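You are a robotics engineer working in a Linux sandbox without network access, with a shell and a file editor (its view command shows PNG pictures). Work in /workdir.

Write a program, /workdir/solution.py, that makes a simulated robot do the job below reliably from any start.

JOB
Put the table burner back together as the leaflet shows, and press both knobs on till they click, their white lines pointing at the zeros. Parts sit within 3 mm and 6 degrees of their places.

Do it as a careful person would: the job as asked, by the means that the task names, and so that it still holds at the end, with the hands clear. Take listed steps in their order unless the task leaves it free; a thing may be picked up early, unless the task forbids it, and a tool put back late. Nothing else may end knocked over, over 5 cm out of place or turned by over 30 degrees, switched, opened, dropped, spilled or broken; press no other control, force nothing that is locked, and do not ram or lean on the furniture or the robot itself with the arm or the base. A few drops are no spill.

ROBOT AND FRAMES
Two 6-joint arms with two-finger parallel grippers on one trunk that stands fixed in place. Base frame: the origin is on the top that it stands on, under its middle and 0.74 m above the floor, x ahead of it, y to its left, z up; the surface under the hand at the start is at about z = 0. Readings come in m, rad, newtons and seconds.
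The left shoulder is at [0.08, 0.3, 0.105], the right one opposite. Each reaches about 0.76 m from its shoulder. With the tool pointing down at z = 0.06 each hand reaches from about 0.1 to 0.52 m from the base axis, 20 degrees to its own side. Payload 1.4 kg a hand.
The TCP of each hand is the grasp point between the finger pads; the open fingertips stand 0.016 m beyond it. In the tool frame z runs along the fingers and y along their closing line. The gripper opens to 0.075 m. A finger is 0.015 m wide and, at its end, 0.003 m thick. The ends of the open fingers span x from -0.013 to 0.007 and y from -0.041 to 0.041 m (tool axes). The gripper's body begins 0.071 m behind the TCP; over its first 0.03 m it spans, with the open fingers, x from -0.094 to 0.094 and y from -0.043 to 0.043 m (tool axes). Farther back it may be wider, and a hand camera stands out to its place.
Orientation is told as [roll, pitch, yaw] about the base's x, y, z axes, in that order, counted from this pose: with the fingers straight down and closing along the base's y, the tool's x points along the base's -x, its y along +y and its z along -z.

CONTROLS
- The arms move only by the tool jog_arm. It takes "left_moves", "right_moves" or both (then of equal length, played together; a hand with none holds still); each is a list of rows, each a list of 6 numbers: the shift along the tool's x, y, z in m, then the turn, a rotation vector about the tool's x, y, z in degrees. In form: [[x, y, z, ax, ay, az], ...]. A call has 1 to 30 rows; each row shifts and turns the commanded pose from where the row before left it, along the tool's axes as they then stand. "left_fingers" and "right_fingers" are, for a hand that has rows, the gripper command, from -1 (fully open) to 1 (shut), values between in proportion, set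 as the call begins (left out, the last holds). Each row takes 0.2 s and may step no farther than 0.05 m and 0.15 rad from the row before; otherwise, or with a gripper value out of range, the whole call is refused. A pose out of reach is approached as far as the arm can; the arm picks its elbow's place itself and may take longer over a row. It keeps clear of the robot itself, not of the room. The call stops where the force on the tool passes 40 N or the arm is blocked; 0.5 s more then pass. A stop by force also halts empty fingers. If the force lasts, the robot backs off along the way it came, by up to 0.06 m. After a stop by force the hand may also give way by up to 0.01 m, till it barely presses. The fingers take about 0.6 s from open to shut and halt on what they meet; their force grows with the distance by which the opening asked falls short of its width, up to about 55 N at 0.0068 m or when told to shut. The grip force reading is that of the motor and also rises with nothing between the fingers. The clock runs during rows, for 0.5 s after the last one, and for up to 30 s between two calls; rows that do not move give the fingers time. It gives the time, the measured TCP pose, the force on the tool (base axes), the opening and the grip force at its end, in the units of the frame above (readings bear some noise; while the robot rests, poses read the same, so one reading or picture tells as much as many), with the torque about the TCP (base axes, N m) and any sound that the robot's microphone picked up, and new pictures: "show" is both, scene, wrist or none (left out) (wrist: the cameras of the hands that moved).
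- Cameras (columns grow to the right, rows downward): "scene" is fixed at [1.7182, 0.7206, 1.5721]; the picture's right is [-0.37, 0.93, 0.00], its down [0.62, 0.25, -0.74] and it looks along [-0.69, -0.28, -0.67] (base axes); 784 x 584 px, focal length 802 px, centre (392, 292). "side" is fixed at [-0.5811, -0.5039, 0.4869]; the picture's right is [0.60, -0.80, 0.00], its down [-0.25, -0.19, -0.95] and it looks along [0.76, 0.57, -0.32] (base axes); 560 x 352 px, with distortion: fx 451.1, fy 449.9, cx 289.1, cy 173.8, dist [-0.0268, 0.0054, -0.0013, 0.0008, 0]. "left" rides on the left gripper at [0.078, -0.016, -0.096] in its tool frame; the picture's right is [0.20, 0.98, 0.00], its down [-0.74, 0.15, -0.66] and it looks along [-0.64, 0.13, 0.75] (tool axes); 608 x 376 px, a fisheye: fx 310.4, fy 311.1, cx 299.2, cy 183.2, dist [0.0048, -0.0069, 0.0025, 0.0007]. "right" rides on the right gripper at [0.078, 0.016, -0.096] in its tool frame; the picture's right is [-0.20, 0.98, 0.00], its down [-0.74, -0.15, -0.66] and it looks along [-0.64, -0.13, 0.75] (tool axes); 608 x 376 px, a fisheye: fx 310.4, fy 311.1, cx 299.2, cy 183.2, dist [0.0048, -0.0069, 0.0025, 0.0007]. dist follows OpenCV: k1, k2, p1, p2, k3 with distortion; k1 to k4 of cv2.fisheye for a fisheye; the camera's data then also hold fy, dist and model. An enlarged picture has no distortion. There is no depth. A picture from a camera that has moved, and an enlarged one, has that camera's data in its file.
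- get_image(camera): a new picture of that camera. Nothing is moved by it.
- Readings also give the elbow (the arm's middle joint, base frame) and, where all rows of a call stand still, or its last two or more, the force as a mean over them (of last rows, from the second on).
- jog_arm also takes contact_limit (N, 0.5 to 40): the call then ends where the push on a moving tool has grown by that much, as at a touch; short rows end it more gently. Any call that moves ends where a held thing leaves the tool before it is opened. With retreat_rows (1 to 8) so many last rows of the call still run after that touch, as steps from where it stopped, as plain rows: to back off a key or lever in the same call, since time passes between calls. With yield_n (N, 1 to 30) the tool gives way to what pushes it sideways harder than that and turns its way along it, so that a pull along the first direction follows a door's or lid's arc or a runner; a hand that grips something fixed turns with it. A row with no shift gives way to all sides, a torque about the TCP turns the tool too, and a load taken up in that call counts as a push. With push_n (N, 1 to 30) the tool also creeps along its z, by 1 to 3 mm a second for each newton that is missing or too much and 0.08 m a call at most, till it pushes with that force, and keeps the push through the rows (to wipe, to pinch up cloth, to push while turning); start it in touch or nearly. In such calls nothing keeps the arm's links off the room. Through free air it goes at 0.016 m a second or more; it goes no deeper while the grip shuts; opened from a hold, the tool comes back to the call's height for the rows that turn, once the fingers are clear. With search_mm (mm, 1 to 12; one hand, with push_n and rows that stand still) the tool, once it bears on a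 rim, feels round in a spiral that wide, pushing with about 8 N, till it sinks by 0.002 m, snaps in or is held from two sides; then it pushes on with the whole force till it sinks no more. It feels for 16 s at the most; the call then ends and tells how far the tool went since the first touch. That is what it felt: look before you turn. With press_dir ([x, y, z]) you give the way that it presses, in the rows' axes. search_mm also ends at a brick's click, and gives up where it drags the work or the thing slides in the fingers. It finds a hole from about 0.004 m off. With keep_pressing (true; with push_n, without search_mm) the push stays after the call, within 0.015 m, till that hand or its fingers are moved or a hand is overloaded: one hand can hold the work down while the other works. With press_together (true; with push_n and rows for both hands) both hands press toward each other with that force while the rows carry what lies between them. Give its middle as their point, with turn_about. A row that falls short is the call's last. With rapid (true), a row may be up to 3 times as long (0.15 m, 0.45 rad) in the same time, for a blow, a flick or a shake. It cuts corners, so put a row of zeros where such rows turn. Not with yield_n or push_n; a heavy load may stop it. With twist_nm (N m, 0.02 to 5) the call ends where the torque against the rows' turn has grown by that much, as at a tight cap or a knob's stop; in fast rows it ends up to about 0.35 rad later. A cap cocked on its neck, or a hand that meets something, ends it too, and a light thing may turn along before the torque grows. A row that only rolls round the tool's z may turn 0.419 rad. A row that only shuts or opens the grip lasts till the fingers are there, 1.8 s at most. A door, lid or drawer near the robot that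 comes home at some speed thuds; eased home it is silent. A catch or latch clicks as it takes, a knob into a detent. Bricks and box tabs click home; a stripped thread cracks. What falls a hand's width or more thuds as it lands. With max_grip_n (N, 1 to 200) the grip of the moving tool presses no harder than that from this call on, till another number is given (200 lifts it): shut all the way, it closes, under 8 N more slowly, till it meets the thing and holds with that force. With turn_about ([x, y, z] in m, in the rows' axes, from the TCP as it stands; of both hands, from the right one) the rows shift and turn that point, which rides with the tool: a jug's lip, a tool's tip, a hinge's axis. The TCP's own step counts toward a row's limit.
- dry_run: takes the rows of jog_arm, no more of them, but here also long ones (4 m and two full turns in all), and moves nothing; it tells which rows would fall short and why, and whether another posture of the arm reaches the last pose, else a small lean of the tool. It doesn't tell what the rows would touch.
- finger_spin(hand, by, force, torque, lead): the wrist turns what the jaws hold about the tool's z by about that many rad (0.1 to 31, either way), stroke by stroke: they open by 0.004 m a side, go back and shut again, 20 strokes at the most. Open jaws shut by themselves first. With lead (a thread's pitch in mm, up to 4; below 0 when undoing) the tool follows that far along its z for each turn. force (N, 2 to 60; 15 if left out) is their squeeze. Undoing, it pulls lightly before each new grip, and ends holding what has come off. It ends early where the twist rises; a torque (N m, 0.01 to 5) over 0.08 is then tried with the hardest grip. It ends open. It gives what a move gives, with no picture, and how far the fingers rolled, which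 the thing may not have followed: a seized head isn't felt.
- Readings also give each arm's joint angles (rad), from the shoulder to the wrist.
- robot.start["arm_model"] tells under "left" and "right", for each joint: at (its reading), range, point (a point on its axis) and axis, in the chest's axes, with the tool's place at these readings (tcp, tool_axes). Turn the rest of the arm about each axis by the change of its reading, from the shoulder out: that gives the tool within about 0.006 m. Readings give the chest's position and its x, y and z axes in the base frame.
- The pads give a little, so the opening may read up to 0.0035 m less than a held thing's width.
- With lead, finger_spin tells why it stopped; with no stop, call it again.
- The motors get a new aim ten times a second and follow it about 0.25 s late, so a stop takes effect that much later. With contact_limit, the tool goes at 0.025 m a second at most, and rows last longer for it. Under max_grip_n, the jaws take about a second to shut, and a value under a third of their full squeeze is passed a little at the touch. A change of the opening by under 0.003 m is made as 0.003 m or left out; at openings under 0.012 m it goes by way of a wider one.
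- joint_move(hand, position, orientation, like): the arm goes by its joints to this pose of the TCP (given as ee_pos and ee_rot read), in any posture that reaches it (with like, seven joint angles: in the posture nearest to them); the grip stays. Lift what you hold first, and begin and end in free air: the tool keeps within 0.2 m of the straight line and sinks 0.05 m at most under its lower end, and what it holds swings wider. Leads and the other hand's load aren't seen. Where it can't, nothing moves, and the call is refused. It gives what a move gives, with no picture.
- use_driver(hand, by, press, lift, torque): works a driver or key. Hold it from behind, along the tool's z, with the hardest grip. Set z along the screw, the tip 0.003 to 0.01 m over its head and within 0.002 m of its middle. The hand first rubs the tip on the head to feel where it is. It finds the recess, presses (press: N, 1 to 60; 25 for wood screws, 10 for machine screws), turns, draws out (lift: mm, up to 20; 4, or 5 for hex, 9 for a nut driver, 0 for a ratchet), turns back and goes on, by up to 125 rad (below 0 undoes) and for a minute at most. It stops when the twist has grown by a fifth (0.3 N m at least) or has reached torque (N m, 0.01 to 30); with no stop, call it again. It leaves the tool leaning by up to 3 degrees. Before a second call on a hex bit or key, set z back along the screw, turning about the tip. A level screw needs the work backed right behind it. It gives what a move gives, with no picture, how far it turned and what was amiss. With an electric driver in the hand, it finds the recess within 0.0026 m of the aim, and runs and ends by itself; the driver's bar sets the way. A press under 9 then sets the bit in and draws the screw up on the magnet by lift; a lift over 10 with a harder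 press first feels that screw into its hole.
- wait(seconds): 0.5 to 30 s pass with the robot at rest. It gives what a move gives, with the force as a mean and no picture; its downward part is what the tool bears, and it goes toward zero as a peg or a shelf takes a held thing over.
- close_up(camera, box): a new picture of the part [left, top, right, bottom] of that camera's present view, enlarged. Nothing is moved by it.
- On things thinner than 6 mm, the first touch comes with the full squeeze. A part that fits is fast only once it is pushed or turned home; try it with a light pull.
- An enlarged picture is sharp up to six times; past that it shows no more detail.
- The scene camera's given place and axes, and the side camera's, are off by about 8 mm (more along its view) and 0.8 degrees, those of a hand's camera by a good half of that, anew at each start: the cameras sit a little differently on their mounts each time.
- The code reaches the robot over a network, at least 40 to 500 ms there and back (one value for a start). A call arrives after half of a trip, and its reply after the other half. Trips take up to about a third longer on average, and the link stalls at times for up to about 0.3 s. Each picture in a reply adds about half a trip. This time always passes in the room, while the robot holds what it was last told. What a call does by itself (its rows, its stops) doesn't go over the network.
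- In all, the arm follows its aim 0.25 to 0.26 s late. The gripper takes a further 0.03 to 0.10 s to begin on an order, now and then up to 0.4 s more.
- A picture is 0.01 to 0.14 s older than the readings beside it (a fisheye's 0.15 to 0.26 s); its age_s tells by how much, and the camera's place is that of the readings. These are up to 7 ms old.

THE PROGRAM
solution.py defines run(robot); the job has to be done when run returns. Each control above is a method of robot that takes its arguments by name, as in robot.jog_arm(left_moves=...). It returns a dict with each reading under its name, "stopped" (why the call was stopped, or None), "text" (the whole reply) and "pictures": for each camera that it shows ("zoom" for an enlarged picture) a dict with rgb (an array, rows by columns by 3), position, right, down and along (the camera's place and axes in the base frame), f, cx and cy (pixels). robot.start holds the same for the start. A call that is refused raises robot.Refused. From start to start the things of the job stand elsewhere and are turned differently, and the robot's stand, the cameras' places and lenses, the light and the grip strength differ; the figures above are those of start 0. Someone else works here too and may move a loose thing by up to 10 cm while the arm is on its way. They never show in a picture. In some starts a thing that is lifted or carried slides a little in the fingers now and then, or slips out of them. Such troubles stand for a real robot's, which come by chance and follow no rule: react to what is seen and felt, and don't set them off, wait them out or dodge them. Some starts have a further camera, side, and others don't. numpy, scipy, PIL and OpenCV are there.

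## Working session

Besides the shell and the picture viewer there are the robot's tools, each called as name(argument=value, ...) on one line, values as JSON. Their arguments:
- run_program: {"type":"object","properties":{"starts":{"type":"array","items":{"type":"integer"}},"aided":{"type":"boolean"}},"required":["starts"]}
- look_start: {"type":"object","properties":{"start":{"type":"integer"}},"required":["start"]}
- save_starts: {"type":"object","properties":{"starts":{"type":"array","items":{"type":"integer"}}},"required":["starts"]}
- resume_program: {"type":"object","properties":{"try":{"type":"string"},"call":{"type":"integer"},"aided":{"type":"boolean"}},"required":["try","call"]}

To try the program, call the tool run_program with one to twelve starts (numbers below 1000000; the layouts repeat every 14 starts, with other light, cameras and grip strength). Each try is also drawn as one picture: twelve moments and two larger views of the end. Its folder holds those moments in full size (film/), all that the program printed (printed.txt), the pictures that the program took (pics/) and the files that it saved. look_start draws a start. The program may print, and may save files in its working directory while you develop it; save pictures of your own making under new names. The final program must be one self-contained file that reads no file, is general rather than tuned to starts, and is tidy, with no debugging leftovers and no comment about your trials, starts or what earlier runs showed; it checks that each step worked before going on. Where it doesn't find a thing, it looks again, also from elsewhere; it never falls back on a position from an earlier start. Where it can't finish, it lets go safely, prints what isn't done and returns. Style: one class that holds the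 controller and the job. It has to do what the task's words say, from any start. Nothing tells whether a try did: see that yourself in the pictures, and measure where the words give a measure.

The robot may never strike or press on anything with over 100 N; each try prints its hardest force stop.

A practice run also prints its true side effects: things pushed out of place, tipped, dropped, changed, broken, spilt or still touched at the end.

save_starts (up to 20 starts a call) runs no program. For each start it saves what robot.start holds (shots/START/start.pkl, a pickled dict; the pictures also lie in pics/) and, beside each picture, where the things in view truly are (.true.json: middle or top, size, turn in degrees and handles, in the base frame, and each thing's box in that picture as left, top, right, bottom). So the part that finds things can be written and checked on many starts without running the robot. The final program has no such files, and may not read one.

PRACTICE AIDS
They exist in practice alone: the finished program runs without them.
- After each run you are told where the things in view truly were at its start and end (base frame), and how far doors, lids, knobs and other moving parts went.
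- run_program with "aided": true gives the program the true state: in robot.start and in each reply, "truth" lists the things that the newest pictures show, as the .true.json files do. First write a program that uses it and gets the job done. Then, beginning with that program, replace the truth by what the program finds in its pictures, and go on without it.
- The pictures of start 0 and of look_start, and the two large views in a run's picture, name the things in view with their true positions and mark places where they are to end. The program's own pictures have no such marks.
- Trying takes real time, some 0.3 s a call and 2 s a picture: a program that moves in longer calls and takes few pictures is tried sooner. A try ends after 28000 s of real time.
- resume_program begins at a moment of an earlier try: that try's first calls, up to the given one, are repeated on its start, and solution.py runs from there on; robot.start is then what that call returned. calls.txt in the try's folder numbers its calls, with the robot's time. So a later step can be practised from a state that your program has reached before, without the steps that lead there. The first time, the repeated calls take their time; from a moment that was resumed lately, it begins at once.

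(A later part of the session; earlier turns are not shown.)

```bash
cd /workdir; ls -la . src dev runs; cat build.sh
```

```text
.:
total 76
drwxr-xr-x  8 agent agent  4096 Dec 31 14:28 .
drwxr-xr-x 22 root  root   4096 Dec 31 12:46 ..
-rwxr-xr-x  1 agent agent   135 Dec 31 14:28 build.sh
drwxr-xr-x  2 agent agent  4096 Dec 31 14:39 dev
drwxr-xr-x  2 agent agent  4096 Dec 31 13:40 pics
drwxr-xr-x  9 agent agent  4096 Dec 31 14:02 runs
drwxr-xr-x 16 agent agent  4096 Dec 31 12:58 shots
-rw-r--r--  1 agent agent 33332 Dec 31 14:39 solution.py
drwxr-xr-x  2 agent agent  4096 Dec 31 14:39 src
drwxr-xr-x  3 agent agent  4096 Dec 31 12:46 start0

dev:
total 6656
drwxr-xr-x 2 agent agent    4096 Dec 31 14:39 .
drwxr-xr-x 8 agent agent    4096 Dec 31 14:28 ..
-rw-r--r-- 1 agent agent    3980 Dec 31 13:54 base.py
-rw-r--r-- 1 agent agent    2118 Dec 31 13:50 burner_fits.pkl
-rw-r--r-- 1 agent agent 6711465 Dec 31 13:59 fits6.pkl
-rw-r--r-- 1 agent agent    1816 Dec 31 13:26 kin.py
-rw-r--r-- 1 agent agent    1163 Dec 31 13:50 m1.py
-rw-r--r-- 1 agent agent    1609 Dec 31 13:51 m2.py
-rw-r--r-- 1 agent agent    1564 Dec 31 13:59 m3.py
-rw-r--r-- 1 agent agent    1694 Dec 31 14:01 m4.py
-rw-r--r-- 1 agent agent    2678 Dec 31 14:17 m5.py
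-rw-r--r-- 1 agent agent    1905 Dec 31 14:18 m6.py
-rw-r--r-- 1 agent agent    1678 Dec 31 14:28 m7.py
-rw-r--r-- 1 agent agent    1788 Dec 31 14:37 m8.py
-rw-r--r-- 1 agent agent    2278 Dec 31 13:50 meas.py
-rw-r--r-- 1 agent agent     830 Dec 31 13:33 mont.py
-rw-r--r-- 1 agent agent   33332 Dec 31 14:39 sol.py
-rw-r--r-- 1 agent agent    1421 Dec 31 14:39 t1.py

runs:
total 36
drwxr-xr-x 9 agent agent 4096 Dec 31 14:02 .
drwxr-xr-x 8 agent agent 4096 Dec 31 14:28 ..
drwxr-xr-x 4 agent agent 4096 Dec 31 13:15 002_start13
drwxr-xr-x 4 agent agent 4096 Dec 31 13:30 003_start13
drwxr-xr-x 4 agent agent 4096 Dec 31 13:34 004_start13
drwxr-xr-x 4 agent agent 4096 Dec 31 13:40 005_start13
drwxr-xr-x 4 agent agent 4096 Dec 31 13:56 006_start2
drwxr-xr-x 4 agent agent 4096 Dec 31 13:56 006_start7
drwxr-xr-x 4 agent agent 4096 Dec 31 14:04 007_start2

src:
total 52
drwxr-xr-x 2 agent agent  4096 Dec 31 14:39 .
drwxr-xr-x 8 agent agent  4096 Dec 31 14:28 ..
-rw-r--r-- 1 agent agent  1661 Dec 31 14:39 a_geometry.py
-rw-r--r-- 1 agent agent  3524 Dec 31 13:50 b_vision.py
-rw-r--r-- 1 agent agent 10848 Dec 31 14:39 c_shapes.py
-rw-r--r-- 1 agent agent  4627 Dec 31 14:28 d_fit.py
-rw-r--r-- 1 agent agent  7940 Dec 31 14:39 e_find.py
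-rw-r--r-- 1 agent agent  4732 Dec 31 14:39 f_arm.py
#!/bin/bash
cd /workdir && cat src/[a-y]*.py > dev/sol.py && cp dev/sol.py solution.py
for f in "$@"; do cat "$f" >> solution.py; done
```

```bash
cd /workdir; cat src/a_geometry.py src/b_vision.py src/c_shapes.py
```

```text
from itertools import combinations, permutations, product
from types import SimpleNamespace as Record

import cv2
import numpy as np
from scipy.optimize import least_squares
from scipy.spatial.transform import Rotation

MM = 0.001
DEG = np.pi / 180
UP = np.array([0.0, 0.0, 1.0])
TOOL_DOWN = np.diag([-1.0, 1.0, -1.0])


# ---------------------------------------------------------------- poses

def turn(vector):
    """Rotation matrix of a rotation vector."""
    return cv2.Rodrigues(np.asarray(vector, float))[0]


def turn_vector(matrix):
    return Rotation.from_matrix(matrix[:3, :3]).as_rotvec()


def pose(position=(0, 0, 0), axes=None):
    result = np.eye(4)
    result[:3, 3] = position
    if axes is not None:
        result[:3, :3] = axes
    return result


def level_pose(position, yaw=0.0):
    return pose(position, turn(UP * yaw))


def inverse(frame):
    return pose(-frame[:3, :3].T @ frame[:3, 3], frame[:3, :3].T)


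def carry(frame, points):
    """Points given in a frame, in that frame's parent."""
    return np.asarray(points, float) @ frame[:3, :3].T + frame[:3, 3]


def shifted(frame, shift):
    return pose(frame[:3, 3] + shift, frame[:3, :3])


def twist_pose(twist):
    return pose(twist[:3], turn(twist[3:]))


def pose_twist(frame):
    return np.r_[frame[:3, 3], turn_vector(frame)]


def yaw_of(frame):
    return np.arctan2(frame[1, 0] - frame[0, 1], frame[0, 0] + frame[1, 1])


def tilt_of(frame):
    return np.arccos(np.clip(frame[2, 2], -1, 1))


def wrap(angle, period=2 * np.pi):
    return (angle + period / 2) % period - period / 2


def heading(angle):
    return np.array([np.cos(angle), np.sin(angle), 0.0])


# ---------------------------------------------------------------- pictures

def make_view(picture):
    """A picture with its lens, its camera's pose as read, and log tones for edge finding."""
    axes = np.column_stack([picture["right"], picture["down"], picture["along"]])
    rgb = np.asarray(picture["rgb"])
    return Record(
        rgb=rgb,
        tone=np.log(cv2.GaussianBlur(rgb.astype(np.float32), (0, 0), 0.7) + 20),
        read=pose(picture["position"], Rotation.from_matrix(axes).as_matrix()),
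        focal=np.array([picture["f"], picture.get("fy", picture["f"])]),
        centre=np.array([picture["cx"], picture["cy"]]) - 0.5,
        fisheye=np.asarray(picture["dist"]) if picture.get("model") == "fisheye" else None)


def project(view, points):
    """Pixels of points given in the camera's frame."""
    flat, depth = points[..., :2], points[..., 2:]
    if view.fisheye is None:
        return view.centre + view.focal * flat / np.maximum(depth, 1e-4)
    radius = np.linalg.norm(flat, axis=-1, keepdims=True) + 1e-12
    angle = np.minimum(np.arctan2(radius, depth), 1.6)
    bent = angle * np.polyval(np.r_[view.fisheye[::-1], 1], angle ** 2)
    return view.centre + view.focal * flat * bent / radius


def rays(view, pixels):
    """Directions, in the camera's frame, that pixels look along."""
    flat = (np.asarray(pixels, float) - view.centre) / view.focal
    bent = np.linalg.norm(flat, axis=-1, keepdims=True) + 1e-12
    angle = np.arctan(bent)
    if view.fisheye is not None:
        angle = bent
        for _ in range(4):
            angle = bent / np.polyval(np.r_[view.fisheye[::-1], 1], angle ** 2)
    return np.concatenate([flat / bent * np.sin(angle), np.cos(angle)], axis=-1)


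def inside(view, pixels, margin=3):
    size = np.array(view.rgb.shape[1::-1])
    return np.all((pixels > margin) & (pixels < size - 1 - margin), axis=-1)


def sample(image, pixels):
    """Interpolated values of an image at an array of pixels."""
    flat = pixels.reshape(-1, 2).astype(np.float32)
    padded = np.pad(flat, ((0, -len(flat) % 256 if len(flat) else 256), (0, 0))).reshape(-1, 256, 2)
    values = cv2.remap(image, padded, None, cv2.INTER_LINEAR, borderMode=cv2.BORDER_REPLICATE)
    return values.reshape(-1, *image.shape[2:])[:len(flat)].reshape(pixels.shape[:-1] + image.shape[2:])


def edge_normals(view, points, tangents):
    """Pixels of edge points, and the unit normals of the edges in the picture."""
    pixels = project(view, points)
    along = project(view, points + 1e-4 * tangents) - pixels
    along /= np.linalg.norm(along, axis=-1, keepdims=True) + 1e-12
    return pixels, np.stack([-along[..., 1], along[..., 0]], axis=-1)


def edge_peaks(view, pixels, normals, reach):
    """Offsets (pixels) and strengths (0 to 1) of the picture's edges along each normal."""
    steps = np.arange(-reach - 3, reach + 4)
    line = pixels[:, None] + steps[:, None] * normals[:, None]
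    aside = 1.5 * normals[:, None, ::-1] * [1, -1]
    profile = sum(sample(view.tone, line + k * aside) for k in (-1, 0, 1)) / 3
    slope = np.linalg.norm(profile[:, 2:] - profile[:, :-2], axis=-1)
    before, here, after = slope[:, 1:-3], slope[:, 2:-2], slope[:, 3:-1]
    crisp = np.maximum(here - 0.7 * np.minimum(slope[:, :-4], slope[:, 4:]) - 0.015, 0)
    strength = crisp / (crisp + 0.06) * ((here >= before) & (here > after))
    fraction = 0.5 * (after - before) / np.maximum(2 * here - before - after, 1e-6)
    return steps[3:-3] + np.clip(fraction, -0.5, 0.5), strength


# ---------------------------------------------------------------- shapes
# Given in mm about the middle of each thing's underside. An edge is a row of point, tangent and,
# for the outline of an upright cylinder, its signed radius. Solids hide edges and block paths.

def circle(radius, z, x=0, y=0):
    angle = np.linspace(0, 2 * np.pi, int(14 + 1.5 * radius), endpoint=False)
    cos, sin, zero = np.cos(angle), np.sin(angle), 0 * angle
    return Record(edges=np.c_[x + radius * cos, y + radius * sin, z + zero, -sin, cos, zero, zero])


def line(start, end, step=3.0, limb=0):
    span = np.subtract(end, start)
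    length = np.linalg.norm(span)
    count = max(2, int(length / step))
    points = start + span * (np.arange(count)[:, None] + 0.5) / count
    return Record(edges=np.c_[points, np.tile(np.r_[span / length, limb], (count, 1))])


def join(*pieces):
    widths = {"edges": 7, "tubes": 6, "boxes": 6}
    return Record(**{key: np.vstack([getattr(piece, key, np.zeros((0, width))) for piece in pieces])
                     for key, width in widths.items()})


def cylinder(radius, low, high, x=0, y=0, bore=-9):
    limbs = [line((x, y, low), (x, y, high), limb=sign * radius) for sign in (-1, 1)]
    return join(circle(radius, low, x, y), circle(radius, high, x, y), *limbs,
                Record(tubes=[[x, y, bore, radius, low, high]]))


def box(low, high, step=4.0):
    corners = np.array([low, high], float)
    sides = []
    for pick in np.ndindex(2, 2, 2):
        for axis in np.flatnonzero(np.array(pick) == 0):
            start = corners[pick, (0, 1, 2)]
            sides.append(line(start, np.where(np.arange(3) == axis, high, start), step))
    return join(*sides, Record(boxes=[np.r_[corners.min(0), corners.max(0)]]))


def shape(*pieces):
    whole = join(*pieces)
    return Record(points=whole.edges[:, :3] * MM, tangents=whole.edges[:, 3:6],
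                  limbs=whole.edges[:, 6] * MM, tubes=whole.tubes * MM, boxes=whole.boxes * MM)


SIGNS = (-1, 1)
SOCKETS = {"large": (-78, 28), "small": (78, 28)}
SPINDLES = {"large": (-78, -80), "small": (78, -80)}
LEG_HOLES = [(x + 60 * a, y + 60 * b) for x, y in SOCKETS.values() for a in SIGNS for b in SIGNS]
BURNER_TOP = 50 * MM
TRAY_FLOOR = 4 * MM


def burner_shape():
    pieces = [Record(boxes=[[-160, -105, 0, 160, 105, 50]])]
    pieces += [line((-160, 104.8 * s, 50), (160, 104.8 * s, 50), 5) for s in SIGNS]
    pieces += [line((159.8 * s, -105, 50), (159.8 * s, 105, 50), 5) for s in SIGNS]
    pieces += [circle(4.8, 50, *hole) for hole in LEG_HOLES]
    for size, bore in (("large", 16), ("small", 12.5)):
        socket, spindle = SOCKETS[size], SPINDLES[size]
        pieces += [cylinder(30, 50, 54.7, *socket, bore=bore), circle(bore, 54.7, *socket),
                   cylinder(9, 50, 53, *spindle), cylinder(3, 53, 64, *spindle)]
    return shape(*pieces)


def ring_shape():
    return shape(cylinder(53.5, 2, 13, bore=50.4), circle(50.4, 13), circle(31.3, 2.8),
                 Record(tubes=[[0, 0, 31.3, 51, 0, 2.8]]))


def body_shape(radius, stem):
    return shape(cylinder(radius, 22, 36, bore=radius - 5), cylinder(stem, 2, 22),
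                 circle(radius - 4, 36), circle(radius - 5, 35),
                 Record(tubes=[[0, 0, -9, radius, 22, 30]]))


def crown_shape(radius):
    return shape(cylinder(radius, 5.5, 16.5, bore=radius - 9), circle(radius - 8, 16.5),
                 circle(radius - 9, 15.5), Record(tubes=[[0, 0, -9, radius - 8, 0, 10.5]]))


def cap_shape(radius):
    return shape(cylinder(radius, 5.5, 11.5), Record(tubes=[[0, 0, -9, radius - 10, 0, 6]]))


def support_shape():
    pieces = [cylinder(3.75, 4, 37.2, 60 * a, 60 * b) for a in SIGNS for b in SIGNS]
    pieces += [Record(tubes=[[60 * a, 60 * b, -9, 2.5, 0, 4]]) for a in SIGNS for b in SIGNS]
    for s in SIGNS:
        pieces += [box((-63.8, 60 * s - 3.8, 37.2), (63.8, 60 * s + 3.8, 46), 5),
                   box((60 * s - 3.8, -63.8, 37.2), (60 * s + 3.8, 63.8, 46), 5),
                   box((36 * s, -3.5, 45), (63.8 * s, 3.5, 53.8)),
                   box((-3.5, 36 * s, 45), (3.5, 63.8 * s, 53.8))]
    return shape(*pieces)


def knob_shape():
    return shape(cylinder(17.35, 0, 8), box((-4.7, -16.6, 8), (4.7, 16.6, 24.7), 2),
                 *[line((1.35 * s, 4, 25.2), (1.35 * s, 17, 25.2), 1.2) for s in SIGNS])


# A finger's cross-sections in the tool frame, mm: z, near x, far x, inner y, outer y.
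FINGER = np.array([[16, 5.8, -2.1, 0.2, 2.5], [14.5, 7.8, -4.5, 0.2, 2.8], [4, 7.7, -15.3, 0.3, 4.9],
                   [-6, 7.7, -22.4, 0.4, 6.2], [-22, 7.6, -36.9, 1.4, 11.8],
                   [-40, 7.5, -53, 2.5, 19.6], [-54, 7.4, -85, 3.4, 25.4]]) * MM


def finger_corners(opening):
    """Corners of both fingers in the tool frame: finger, section, corner, coordinate."""
    z, near, far, inner, outer = FINGER.T
    outline = ((near, inner), (near, outer), ((near + far) / 2, outer),
               (far, np.minimum(outer, inner + 3 * MM)), (far, inner))
    return np.array([np.stack([np.c_[x, sign * (opening / 2 + y), z] for x, y in outline], axis=1)
                     for sign in SIGNS])


def grip_pose(side, yaw, lean, tip, contact):
    """Tool pose in a part's frame: pads centred at (0, side, contact), fingertips down to tip (mm)."""
    axes = turn([0, -lean, 0]) @ TOOL_DOWN
    depth = -(finger_corners(0)[0].reshape(-1, 3) @ axes[2]).min()
    height = tip * MM + depth
    back = (height - contact * MM) * np.tan(lean) + 0.5 * MM
    return level_pose((0, 0, 0), yaw) @ pose((-back, side * MM, height), axes)


def part_kind(name, model, tint, face, top, seat, depth, places, turns, holds):
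    """One kind of part (lengths in mm).

    face: points on it that have its tint; top: height of its clearest outline; seat: height of its
    underside once it is in place; depth: how far it sinks in; turns: its order of symmetry;
    holds: ways to grip it, as side, yaw, width, fingertip height and contact height.
    """
    grips = [Record(pose=grip_pose(side, yaw * DEG, lean * DEG, tip, contact), width=width * MM,
                    cost=(lean / 14) ** 2)
             for lean in (0, 6, 12, 17, 22, 26) for side, yaw, width, tip, contact in holds]
    feet = [(x + r * np.cos(a), y + r * np.sin(a), low) for x, y, _, r, low, _ in model.tubes
            for a in np.arange(12) * np.pi / 6]
    return Record(name=name, shape=model, tint=tint, face=shape(face).points, top=top * MM,
                  depth=depth * MM, grips=grips, hull=np.vstack([model.points[::3], feet]),
                  radius=np.linalg.norm(model.points[:, :2], axis=1).max(), height=model.points[:, 2].max(),
                  seats=[pose(np.r_[place, seat] * MM) for place in places],
                  round=turns == ROUND, period=2 * np.pi / turns,
                  turns=[level_pose((0, 0, 0), 2 * np.pi * k / turns) for k in range(turns)])


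ROUND = 24
BURNER = burner_shape()
RING = part_kind("drip ring", ring_shape(), "grey", circle(36, 3), 13, 50, 6.5, SOCKETS.values(), ROUND,
                 [(52 * s, 0, 3, 4.5, 9) for s in SIGNS])
BODIES = [part_kind(f"{size} burner body", body_shape(radius, stem), "grey", circle(radius - 2, 36), 36,
                    34.3, 22, [SOCKETS[size]], ROUND, [(0, 0, 2 * radius, 23.5, 30)])
          for size, radius, stem in (("large", 27, 15.5), ("small", 21, 12))]
CROWNS = [part_kind(f"{size} flame crown", crown_shape(radius), "yellow", circle(radius - 4, 16.5), 16.5,
                    64.8, 5.5, [SOCKETS[size]], ROUND, [(0, 0, 2 * radius, 5.5, 11)])
          for size, radius in (("large", 29), ("small", 23))]
CAPS = [part_kind(f"{size} burner cap", cap_shape(radius), "grey", circle(radius - 8, 12.5), 11.5,
                  75.8, 5.5, [SOCKETS[size]], ROUND, [(0, 0, 2 * radius, 4, 8.5)])
        for size, radius in (("large", 29), ("small", 23))]
SUPPORT = part_kind("pan support", support_shape(), "grey",
                    join(*[line((-60, 60 * s, 46), (60, 60 * s, 46), 10) for s in SIGNS]), 46, 42, 8,
                    SOCKETS.values(), 4, [(50 * s, 0, 28, 40, 49) for s in SIGNS])
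KNOB = part_kind("knob", knob_shape(), "red", circle(11, 8), 8, 53, 12, SPINDLES.values(), 1,
                 [(0, yaw, 10, 11, 18) for yaw in (90, 270)] + [(0, yaw, 34, 10, 18) for yaw in (0, 180)])
STEPS = [[RING], BODIES, CROWNS, CAPS, [SUPPORT], [KNOB]]
KINDS = [kind for step in STEPS for kind in step]


def blocked(solid, points, eye, skin=0.3 * MM):
    """Which lines of sight from the points to the eye, all in its frame, pass through a shape."""
    way = eye - points
    way = np.where(np.abs(way) < 1e-9, 1e-9, way)
    hit = np.zeros(len(points), bool)
    for corners in solid.boxes:
        ends = np.array([corners[:3] + skin - points, corners[3:] - skin - points]) / way
        hit |= np.maximum(ends.min(0).max(1), 0) < np.minimum(ends.max(0).min(1), 1)
    for x, y, bore, radius, low, high in solid.tubes:
        ends = np.clip((np.array([[low + skin], [high - skin]]) - points[:, 2]) / way[:, 2], 0, 1)
        start, flat = points[:, :2] - (x, y), way[:, :2]
        nearest = np.clip(-(start * flat).sum(1) / (flat ** 2).sum(1), ends.min(0), ends.max(0))
        reach = np.linalg.norm(start + np.vstack([ends, nearest])[..., None] * flat, axis=-1)
        hit |= (ends[0] != ends[1]) & (reach[2] < radius - skin) & (reach.max(0) > bore + skin)
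    return hit


def clearance(solid, points):
    """Distance of points, given in a shape's frame, from that shape."""
    beyond = np.maximum(solid.boxes[:, None, :3] - points, points - solid.boxes[:, None, 3:])
    x, y, bore, radius, low, high = solid.tubes.T[..., None]
    reach = np.hypot(points[:, 0] - x, points[:, 1] - y)
    across = np.maximum(np.maximum(reach - radius, bore - reach), 0)
    upward = np.maximum(np.maximum(low - points[:, 2], points[:, 2] - high), 0)
    return np.vstack([np.linalg.norm(np.maximum(beyond, 0), axis=-1), np.hypot(across, upward)]).min(0)


def finger_outlines(view, tool, opening):
    """Convex patches, in pixels, that the fingers cover; tool is given in the camera's frame."""
    pixels = project(view, carry(tool, finger_corners(opening))).astype(np.float32)
    return [cv2.convexHull(finger[k:k + 2].reshape(-1, 2))[:, 0]
            for finger in pixels for k in range(len(FINGER) - 1)]


def hand_mask(view, tool, opening, margin=7):
    mask = np.zeros(view.rgb.shape[:2], np.uint8)
    palm = np.array([(x, y, z) for x in (-90, -40, 12) for y in range(-66, 67, 22) for z in (-53, -130)])
    patches = [cv2.convexHull(project(view, carry(tool, palm * MM)).astype(np.float32))[:, 0]]
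    for patch in patches + finger_outlines(view, tool, opening):
        cv2.fillConvexPoly(mask, np.round(np.clip(patch, -9000, 9000)).astype(np.int32), 255)
    return cv2.dilate(mask, np.ones((2 * margin + 1, 2 * margin + 1), np.uint8))
```

```bash
cd /workdir; cat src/d_fit.py src/e_find.py src/f_arm.py
```

```text
# ---------------------------------------------------------------- fitting shapes to pictures

def visible_edges(view, model, frame, screens=()):
    """Points and tangents (camera frame) of a shape's edges that the picture can show."""
    eye = inverse(frame)[:3, 3]
    toward = (eye - model.points) * [1, 1, 0]
    distance = np.linalg.norm(toward, axis=1, keepdims=True) + 1e-9
    radius = model.limbs[:, None]
    ratio = np.minimum(np.abs(radius) / distance, 1)
    points = model.points + (np.abs(radius) * ratio * toward
                             + radius * np.sqrt(1 - ratio ** 2) * np.cross(UP, toward)) / distance
    seen = ~blocked(model, points, eye)
    points, tangents = carry(frame, points[seen]), model.tangents[seen] @ frame[:3, :3].T
    seen = in_sight(view, points, screens)
    return points[seen], tangents[seen]


def in_sight(view, points, screens=()):
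    """Which points (camera frame) are in the picture and hidden by neither hand nor screens."""
    pixels = project(view, points)
    seen = inside(view, pixels) & (points[:, 2] > 0.02) & (sample(view.mask, pixels) == 0)
    for solid, frame in screens:
        local = inverse(frame)
        seen[seen] = ~blocked(solid, carry(local, points[seen]), local[:3, 3])
    return seen


def pixel_slopes(view, points, normals, pivot):
    """How far each edge moves along its normal per unit of twist about the pivot frame."""
    moved = project(view, points + 1e-5 * pivot[:3, :3].T[:, None]) - project(view, points)
    shift = (moved * normals).sum(-1).T / 1e-5
    return np.c_[shift, np.cross(carry(inverse(pivot), points), shift)]


def match_peaks(offsets, strengths, expected, width):
    """For each expected offset, the best peak nearby and its weight."""
    weights = strengths * np.exp(-0.5 * np.minimum(((offsets - expected[..., None]) / width) ** 2, 40))
    best = weights.argmax(-1)
    return offsets[np.arange(len(offsets)), best], weights.max(-1)


def fit_shape(view, model, guess, spread, pivot=None, screens=(), draws=600):
    """Pose (camera frame) near the guess at which a shape's edges lie on the picture's.

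    Spread holds the guess's standard errors along and about the axes of the pivot frame. The result
    has the score (0 to 1), the number of edge points seen and the picture's information on the twist.
    """
    pivot = guess if pivot is None else pivot
    spread = np.asarray(spread, float)
    prior = np.diag(spread ** -2.0)
    local = inverse(pivot) @ guess
    twist = np.zeros(6)
    result = Record(pose=guess, score=0.0, count=0, info=np.zeros((6, 6)), twist=twist)
    for widths in ((4, 3, 2, 1.5), (2.5, 1.8, 1.3, 1), (1.2, 1, 1)):
        moved = pivot @ twist_pose(twist)
        points, tangents = visible_edges(view, model, moved @ local, screens)
        if len(points) < 12:
            return result
        pixels, normals = edge_normals(view, points, tangents)
        slopes = pixel_slopes(view, points, normals, moved)
        doubt = np.percentile(np.linalg.norm(slopes * spread, axis=1), 80) if draws else 0
        offsets, strengths = edge_peaks(view, pixels, normals, int(min(6 + 2.5 * doubt, 70)))
        strengths *= sample(view.mask, pixels[:, None] + offsets[..., None] * normals[:, None]) == 0
        order = np.argsort(-strengths, axis=1)[:, :8 if draws else 4]
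        offsets, strengths = (np.take_along_axis(a, order, 1).astype(np.float32) for a in (offsets, strengths))
        steps = np.zeros((1, 6))
        if draws:
            drawn = np.random.default_rng(0).normal(size=(draws, 6)) * spread
            thin = slice(None, None, 1 + len(points) // 120)
            merit = match_peaks(offsets[thin], strengths[thin], (drawn @ slopes[thin].T).astype(np.float32),
                                float(max(2.0, doubt / 4)))[1].sum(1)
            steps, draws = np.r_[steps, drawn[np.argsort(-merit)[:24]]], 0
        for width in np.repeat(widths, 2):
            found, weights = match_peaks(offsets, strengths, steps @ slopes.T, width)
            weighted = slopes.T * weights[:, None] / (1 + width ** 2)
            info = weighted @ slopes
            steps = np.linalg.solve(info + prior, weighted @ found[..., None] - prior @ twist[:, None])[..., 0]
        weights = match_peaks(offsets, strengths, steps @ slopes.T, widths[-1])[1]
        best = np.argmax(weights.sum(1) - 0.5 * (((twist + steps) / spread) ** 2).sum(1))
        twist = pose_twist(twist_pose(twist) @ twist_pose(steps[best]))
    return Record(pose=pivot @ twist_pose(twist) @ local, score=weights[best].mean(), count=len(points),
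                  info=info[best], twist=twist)


# ---------------------------------------------------------------- finding things

CELL = 1.5 * MM


def has_tint(rgb, tint):
    red, green, blue = np.moveaxis(rgb.astype(np.float32) + 8, -1, 0)
    is_red = (red > 1.5 * green) & (red - green > 3 * (green - blue))
    is_yellow = (green > 1.45 * blue) & (red > green) & ~is_red
    is_blue = blue > 1.3 * red
    return {"red": is_red, "yellow": is_yellow, "blue": is_blue,
            "grey": ~(is_red | is_yellow | is_blue)}[tint]


def plan_view(view, height):
    """The picture laid on a level plane: the cells' places, their pixels and which are seen."""
    ahead = view.camera[:3, 2] * [1, 1, 0]
    middle = view.camera[:3, 3] + 0.22 * ahead / np.linalg.norm(ahead)
    x, y = np.meshgrid(*[centre + np.arange(-200, 200) * CELL for centre in middle[:2]])
    places = np.dstack([x, y, np.full_like(x, height)])
    points = carry(inverse(view.camera), places)
    seen = in_sight(view, points.reshape(-1, 3)).reshape(x.shape)
    return places, project(view, points), seen


def strongest(response, count, floor, apart=15):
    peaks = np.argwhere((response == cv2.dilate(response, np.ones((apart, apart)))) & (response > floor))
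    return [tuple(peak) for peak in peaks[np.argsort(-response[tuple(peaks.T)])[:count]]]


def correlate(image, points, values):
    """For every cell, the mean of the image at the points' offsets, weighted by the values."""
    half = int(np.abs(points[:, :2]).max() / CELL) + 1
    kernel = np.zeros((2 * half + 1, 2 * half + 1), np.float32)
    column, row = np.round(points[:, :2] / CELL).astype(int).T + half
    np.add.at(kernel, (row, column), values / len(points))
    return cv2.filter2D(image.astype(np.float32), -1, kernel, borderType=cv2.BORDER_CONSTANT)


def propose(view, kind, floor):
    """Rough poses at which a part of this kind may stand on a level surface."""
    places, pixels, seen = plan_view(view, floor + kind.top)
    tone = sample(view.tone, pixels)
    gradient = cv2.Sobel(tone, -1, 1, 0) + 1j * cv2.Sobel(tone, -1, 0, 1)
    field = (gradient ** 2).sum(-1)
    field = seen * field / (np.abs(field) + 0.5)
    field = [cv2.GaussianBlur(part, (0, 0), 0.8) for part in (field.real, field.imag)]
    tinted = has_tint(sample(view.rgb, pixels), kind.tint)
    level = (np.abs(kind.shape.points[:, 2] - kind.top) < 0.2 * MM) & (kind.shape.tangents[:, 2] == 0)
    yaws = np.arange(0, 90, 4) * DEG if kind is SUPPORT else [0.0]
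    responses = []
    for yaw in yaws:
        frame = level_pose((0, 0, 0), yaw)
        points = carry(frame, kind.shape.points[level])
        across = -(carry(frame, kind.shape.tangents[level]) @ [1, 1j, 0]) ** 2
        outline = correlate(field[0], points, across.real) + correlate(field[1], points, across.imag)
        responses.append(outline * correlate(tinted, carry(frame, kind.face), 1.0) ** 2)
    best = np.argmax(responses, axis=0)
    return [level_pose(places[peak] - UP * kind.top, yaws[best[peak]])
            for peak in strongest(np.max(responses, axis=0), 4, 0.12)]


def looks_like(view, kind, frame):
    """Whether the colours agree with a part of this kind at this pose (camera frame)."""
    def colours(points):
        points = carry(frame, points)
        return sample(view.rgb, project(view, points[in_sight(view, points)]))

    face = colours(kind.face)
    if len(face) < 4 or has_tint(face, kind.tint).mean() < 0.6:
        return False
    if kind is KNOB:
        stripe = shape(line((0, 6, 25), (0, 15, 25), 1)).points
        white, plain = colours(stripe), colours(stripe * [1, -1, 1])
        return min(len(white), len(plain)) < 3 or white[:, 1].mean() > plain[:, 1].mean() + 12
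    return True


def sight(view, kind, guess, spread, screens=(), any_yaw=False):
    """The best fit of a part near a guessed pose, with both poses in the base frame."""
    yaws = np.arange(12) * 30 * DEG if any_yaw and kind is KNOB else [0.0]
    spread = np.r_[spread[:5], 12 * DEG if len(yaws) > 1 else 1e-3 if kind.round else spread[5]]
    fits = [fit_shape(view, kind.shape, inverse(view.camera) @ guess @ level_pose((0, 0, 0), yaw),
                      spread, screens=screens) for yaw in yaws]
    for fit in fits:
        fit.score *= looks_like(view, kind, fit.pose) * min(1, fit.count / (0.25 * len(kind.shape.points)))
    best = max(fits, key=lambda fit: fit.score)
    return Record(kind=kind, pose=view.camera @ best.pose, score=best.score, count=best.count)


def find_parts(view, kinds, floor=TRAY_FLOOR, screens=()):
    spread = np.r_[np.array([2.5, 2.5, 2]) * MM, np.array([0.5, 0.5, 2.5]) * DEG]
    found = [sight(view, kind, guess, spread, screens, any_yaw=True)
             for kind in kinds for guess in propose(view, kind, floor)]
    return [part for part in found if part.score > 0.3 and abs(part.pose[2, 3] - floor) < 12 * MM]


def dark_spots(view):
    """Places (base frame) of small dark spots on an even ground at the height of the burner's top."""
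    places, pixels, seen = plan_view(view, BURNER_TOP)
    tone = sample(view.tone, pixels).mean(-1)
    core = cv2.GaussianBlur(tone, (0, 0), 1.5)
    rim = np.zeros((23, 23), np.uint8)
    cv2.circle(rim, (11, 11), 10, 1)
    darkness = (cv2.erode(core, rim) - core) * seen
    return np.array([places[peak] for peak in strongest(darkness, 24, 0.25, 13)]).reshape(-1, 3)


def find_burner(view):
    """The best fit of the burner (camera frame), found by the pattern of its holes and spindles."""
    spots = dark_spots(view)
    marks = np.array([(*mark, 50) for mark in LEG_HOLES + list(SPINDLES.values())]) * MM
    seen, known = spots @ [1, 1j, 0], marks @ [1, 1j, 0]
    matches = {}
    for (a, b), (i, j) in product(combinations(range(len(seen)), 2), permutations(range(len(known)), 2)):
        scale = (seen[b] - seen[a]) / (known[j] - known[i])
        if 0.8 < abs(scale) < 1.25 and abs(known[j] - known[i]) > 0.1:
            gaps = np.abs((seen[a] + scale * (known - known[i]))[:, None] - seen)
            pairs = tuple((mark, gaps[mark].argmin()) for mark in np.flatnonzero(gaps.min(1) < 12 * MM))
            if len(pairs) >= 4:
                origin = seen[a] - scale * known[i]
                matches[pairs] = level_pose((origin.real, origin.imag, 0), np.angle(scale))
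    best = Record(score=0.0, count=0)
    for pairs in sorted(matches, key=len, reverse=True)[:10]:
        mark, spot = np.array(pairs).T
        guess = inverse(view.camera) @ matches[pairs]
        pixels = project(view, carry(inverse(view.camera), spots[spot]))
        twist = least_squares(
            lambda twist: np.r_[(project(view, carry(guess @ twist_pose(twist), marks[mark])) - pixels).ravel(),
                                twist / [0.05, 0.05, 0.015, 0.04, 0.04, 0.2]],
            np.zeros(6), loss="soft_l1").x
        fit = fit_shape(view, BURNER, guess @ twist_pose(twist), [1.5 * MM] * 3 + [0.8 * DEG] * 3)
        if fit.count > 150 and fit.score > best.score:
            best = fit
    return best


def fit_fingers(view, tool, opening):
    """The fit of the tool (camera frame) by the outline of its fingers."""
    corners = finger_corners(opening) / MM
    ridges = [line(finger[k, c], finger[k + 1, c], 1) for finger in corners for k in range(5) for c in range(5)]
    tips = [line(finger[k, c - 1], finger[k, c], 0.3) for finger in corners for k in (0, 1) for c in range(5)]
    edges = join(*ridges, *tips).edges
    bare = Record(**{**vars(view), "mask": np.zeros(view.rgb.shape[:2], np.uint8)})
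    for doubt in (4 * MM, 2 * MM):
        pixels, normals = edge_normals(view, carry(tool, edges[:, :3] * MM), edges[:, 3:6] @ tool[:3, :3].T)
        mask = hand_mask(view, tool, opening, 0)
        outer = (sample(mask, pixels + 1.8 * normals) < 128) | (sample(mask, pixels - 1.8 * normals) < 128)
        fit = fit_shape(bare, shape(Record(edges=edges[outer])), tool, [doubt] * 3 + [0.03 * DEG] * 3, draws=3000)
        tool = fit.pose
    return fit


# ---------------------------------------------------------------- arm kinematics

JOINTS = [0, 1, 3, 4, 5, 6]
# Standard errors of what an arm's readings don't tell: each joint's offset and give, the twist of
# the arm's foot and the twist of its tool.
ARM_DOUBT = np.r_[np.array([1, 1, 1, 2.5, 2.5, 1.5]) * DEG, [0.005] * 6,
                  [5 * MM] * 3, [0.4 * DEG] * 3, [1 * MM] * 3, [0.4 * DEG] * 3]


def make_arm(start, hand):
    model, chest = start["arm_model"][hand], pose(start["chest position"], np.transpose(start["chest axes"]))
    points = carry(chest, np.array(model["point"])[JOINTS])
    axes = np.array(model["axis"])[JOINTS] @ chest[:3, :3].T
    axes /= np.linalg.norm(axes, axis=1, keepdims=True)
    home = chest @ pose(model["tcp"], Rotation.from_matrix(np.transpose(model["tool_axes"])).as_matrix())
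    wrist = points[5] + axes[5] * ((points[4] - points[5]) @ axes[5])
    arm = Record(hand=hand, side=np.sign(points[0, 1]), points=points, axes=axes, home=home,
                 at=np.array(model["at"])[JOINTS], limits=np.array(model["range"])[JOINTS],
                 foot=points[0] * [1, 1, 0], wrist=carry(inverse(home), wrist),
                 shoulder=np.linalg.norm((points[1] - points[0])[:2]),
                 links=np.linalg.norm(np.diff([*points[1:4], wrist], axis=0), axis=1))
    arm.home_angles, ways = link_angles(arm, home)
    arm.signs = np.sign((ways * axes).sum(1))
    return arm


def link_angles(arm, tool):
    """The angles between the links that put the tool at a pose, and the axes they are counted about."""
    wrist, pointing = carry(tool, arm.wrist) - arm.foot, tool[:3, 2]
    azimuth = np.arctan2(wrist[1], wrist[0])
    out, side = heading(azimuth), heading(azimuth + np.pi / 2)
    lean = np.arctan2(pointing @ out, -pointing[2])
    fifth = out * np.cos(lean) + UP * np.sin(lean)
    upper, fore, last = arm.links
    ahead = wrist @ out - last * np.sin(lean) - arm.shoulder
    above = wrist[2] + last * np.cos(lean) - arm.points[1, 2]
    span, slope = np.hypot(ahead, above), np.arctan2(ahead, above)
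    first = slope - np.arccos(np.clip((upper ** 2 + span ** 2 - fore ** 2) / (2 * upper * span), -1, 1))
    second = slope + np.arccos(np.clip((fore ** 2 + span ** 2 - upper ** 2) / (2 * fore * span), -1, 1))
    roll = np.arctan2(fifth @ tool[:3, 1], -fifth @ tool[:3, 0])
    angles = [azimuth, first, second - first, -lean - second, np.arcsin(pointing @ side), roll]
    return np.array(angles), np.array([UP, side, side, side, fifth, pointing])


def joints_of(arm, tool):
    return arm.at + arm.signs * (link_angles(arm, tool)[0] - arm.home_angles)


def tool_of(arm, joints):
    result = arm.home
    for point, axis, angle in zip(arm.points[::-1], arm.axes[::-1], (joints - arm.at)[::-1]):
        axes = turn(axis * angle)
        result = pose(point - axes @ point, axes) @ result
    return result


def true_tool(arm, errors, joints):
    """Where the tool truly is at these joint readings."""
    bent = joints + errors[:6] + errors[6:12] * (joints - arm.at)
    return twist_pose(errors[12:18]) @ tool_of(arm, bent) @ twist_pose(errors[18:])


def joint_readings(arm, errors, tool):
    """The joint readings at which the tool truly has this pose."""
    bent = joints_of(arm, inverse(twist_pose(errors[12:18])) @ tool @ inverse(twist_pose(errors[18:])))
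    return arm.at + (bent - errors[:6] - arm.at) / (1 + errors[6:12])


def camera_housing(arm):
    return np.array([95, -20 * arm.side, -115]) * MM


def ease(arm, joints, tool):
    """Roughly how many radians a posture has to spare; below zero the arm can't take it."""
    room = np.minimum(joints - arm.limits[:, 0], arm.limits[:, 1] - joints) - 0.02
    azimuth, pitch, bend = (arm.home_angles + arm.signs * (joints - arm.at))[:3]
    shoulder = arm.foot + heading(azimuth) * arm.shoulder + UP * arm.points[1, 2]
    upper = heading(azimuth) * np.sin(pitch) + UP * np.cos(pitch)
    housing = carry(tool, camera_housing(arm)) - shoulder
    gap = min(np.linalg.norm(housing - link * max(housing @ link, 0)) for link in (upper, -UP))
    return min(room.min(), 0.5 * (bend - 0.3), 8 * (gap - 0.068))


def hand_points(arm, opening):
    """Points on the hand's surface, in the tool frame."""
    corners = finger_corners(opening)
    corners = np.concatenate([corners, (corners[:, 1:] + corners[:, :-1]) / 2], axis=1)
    palm = [(x, y, -56) for x in (-90, -65, -40, -15, 10) for y in (-50, -25, 0, 25, 50)]
    motors = [(-80, y, z) for y in (-25, 25) for z in (-100, -140)] + [(-110, 0, -170)]
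    housing = camera_housing(arm) + 28 * MM * np.vstack([np.eye(3), -np.eye(3), [[0.6, 0, 0.8]]])
    return np.vstack([corners.reshape(-1, 3), np.array(palm + motors) * MM, housing])
```

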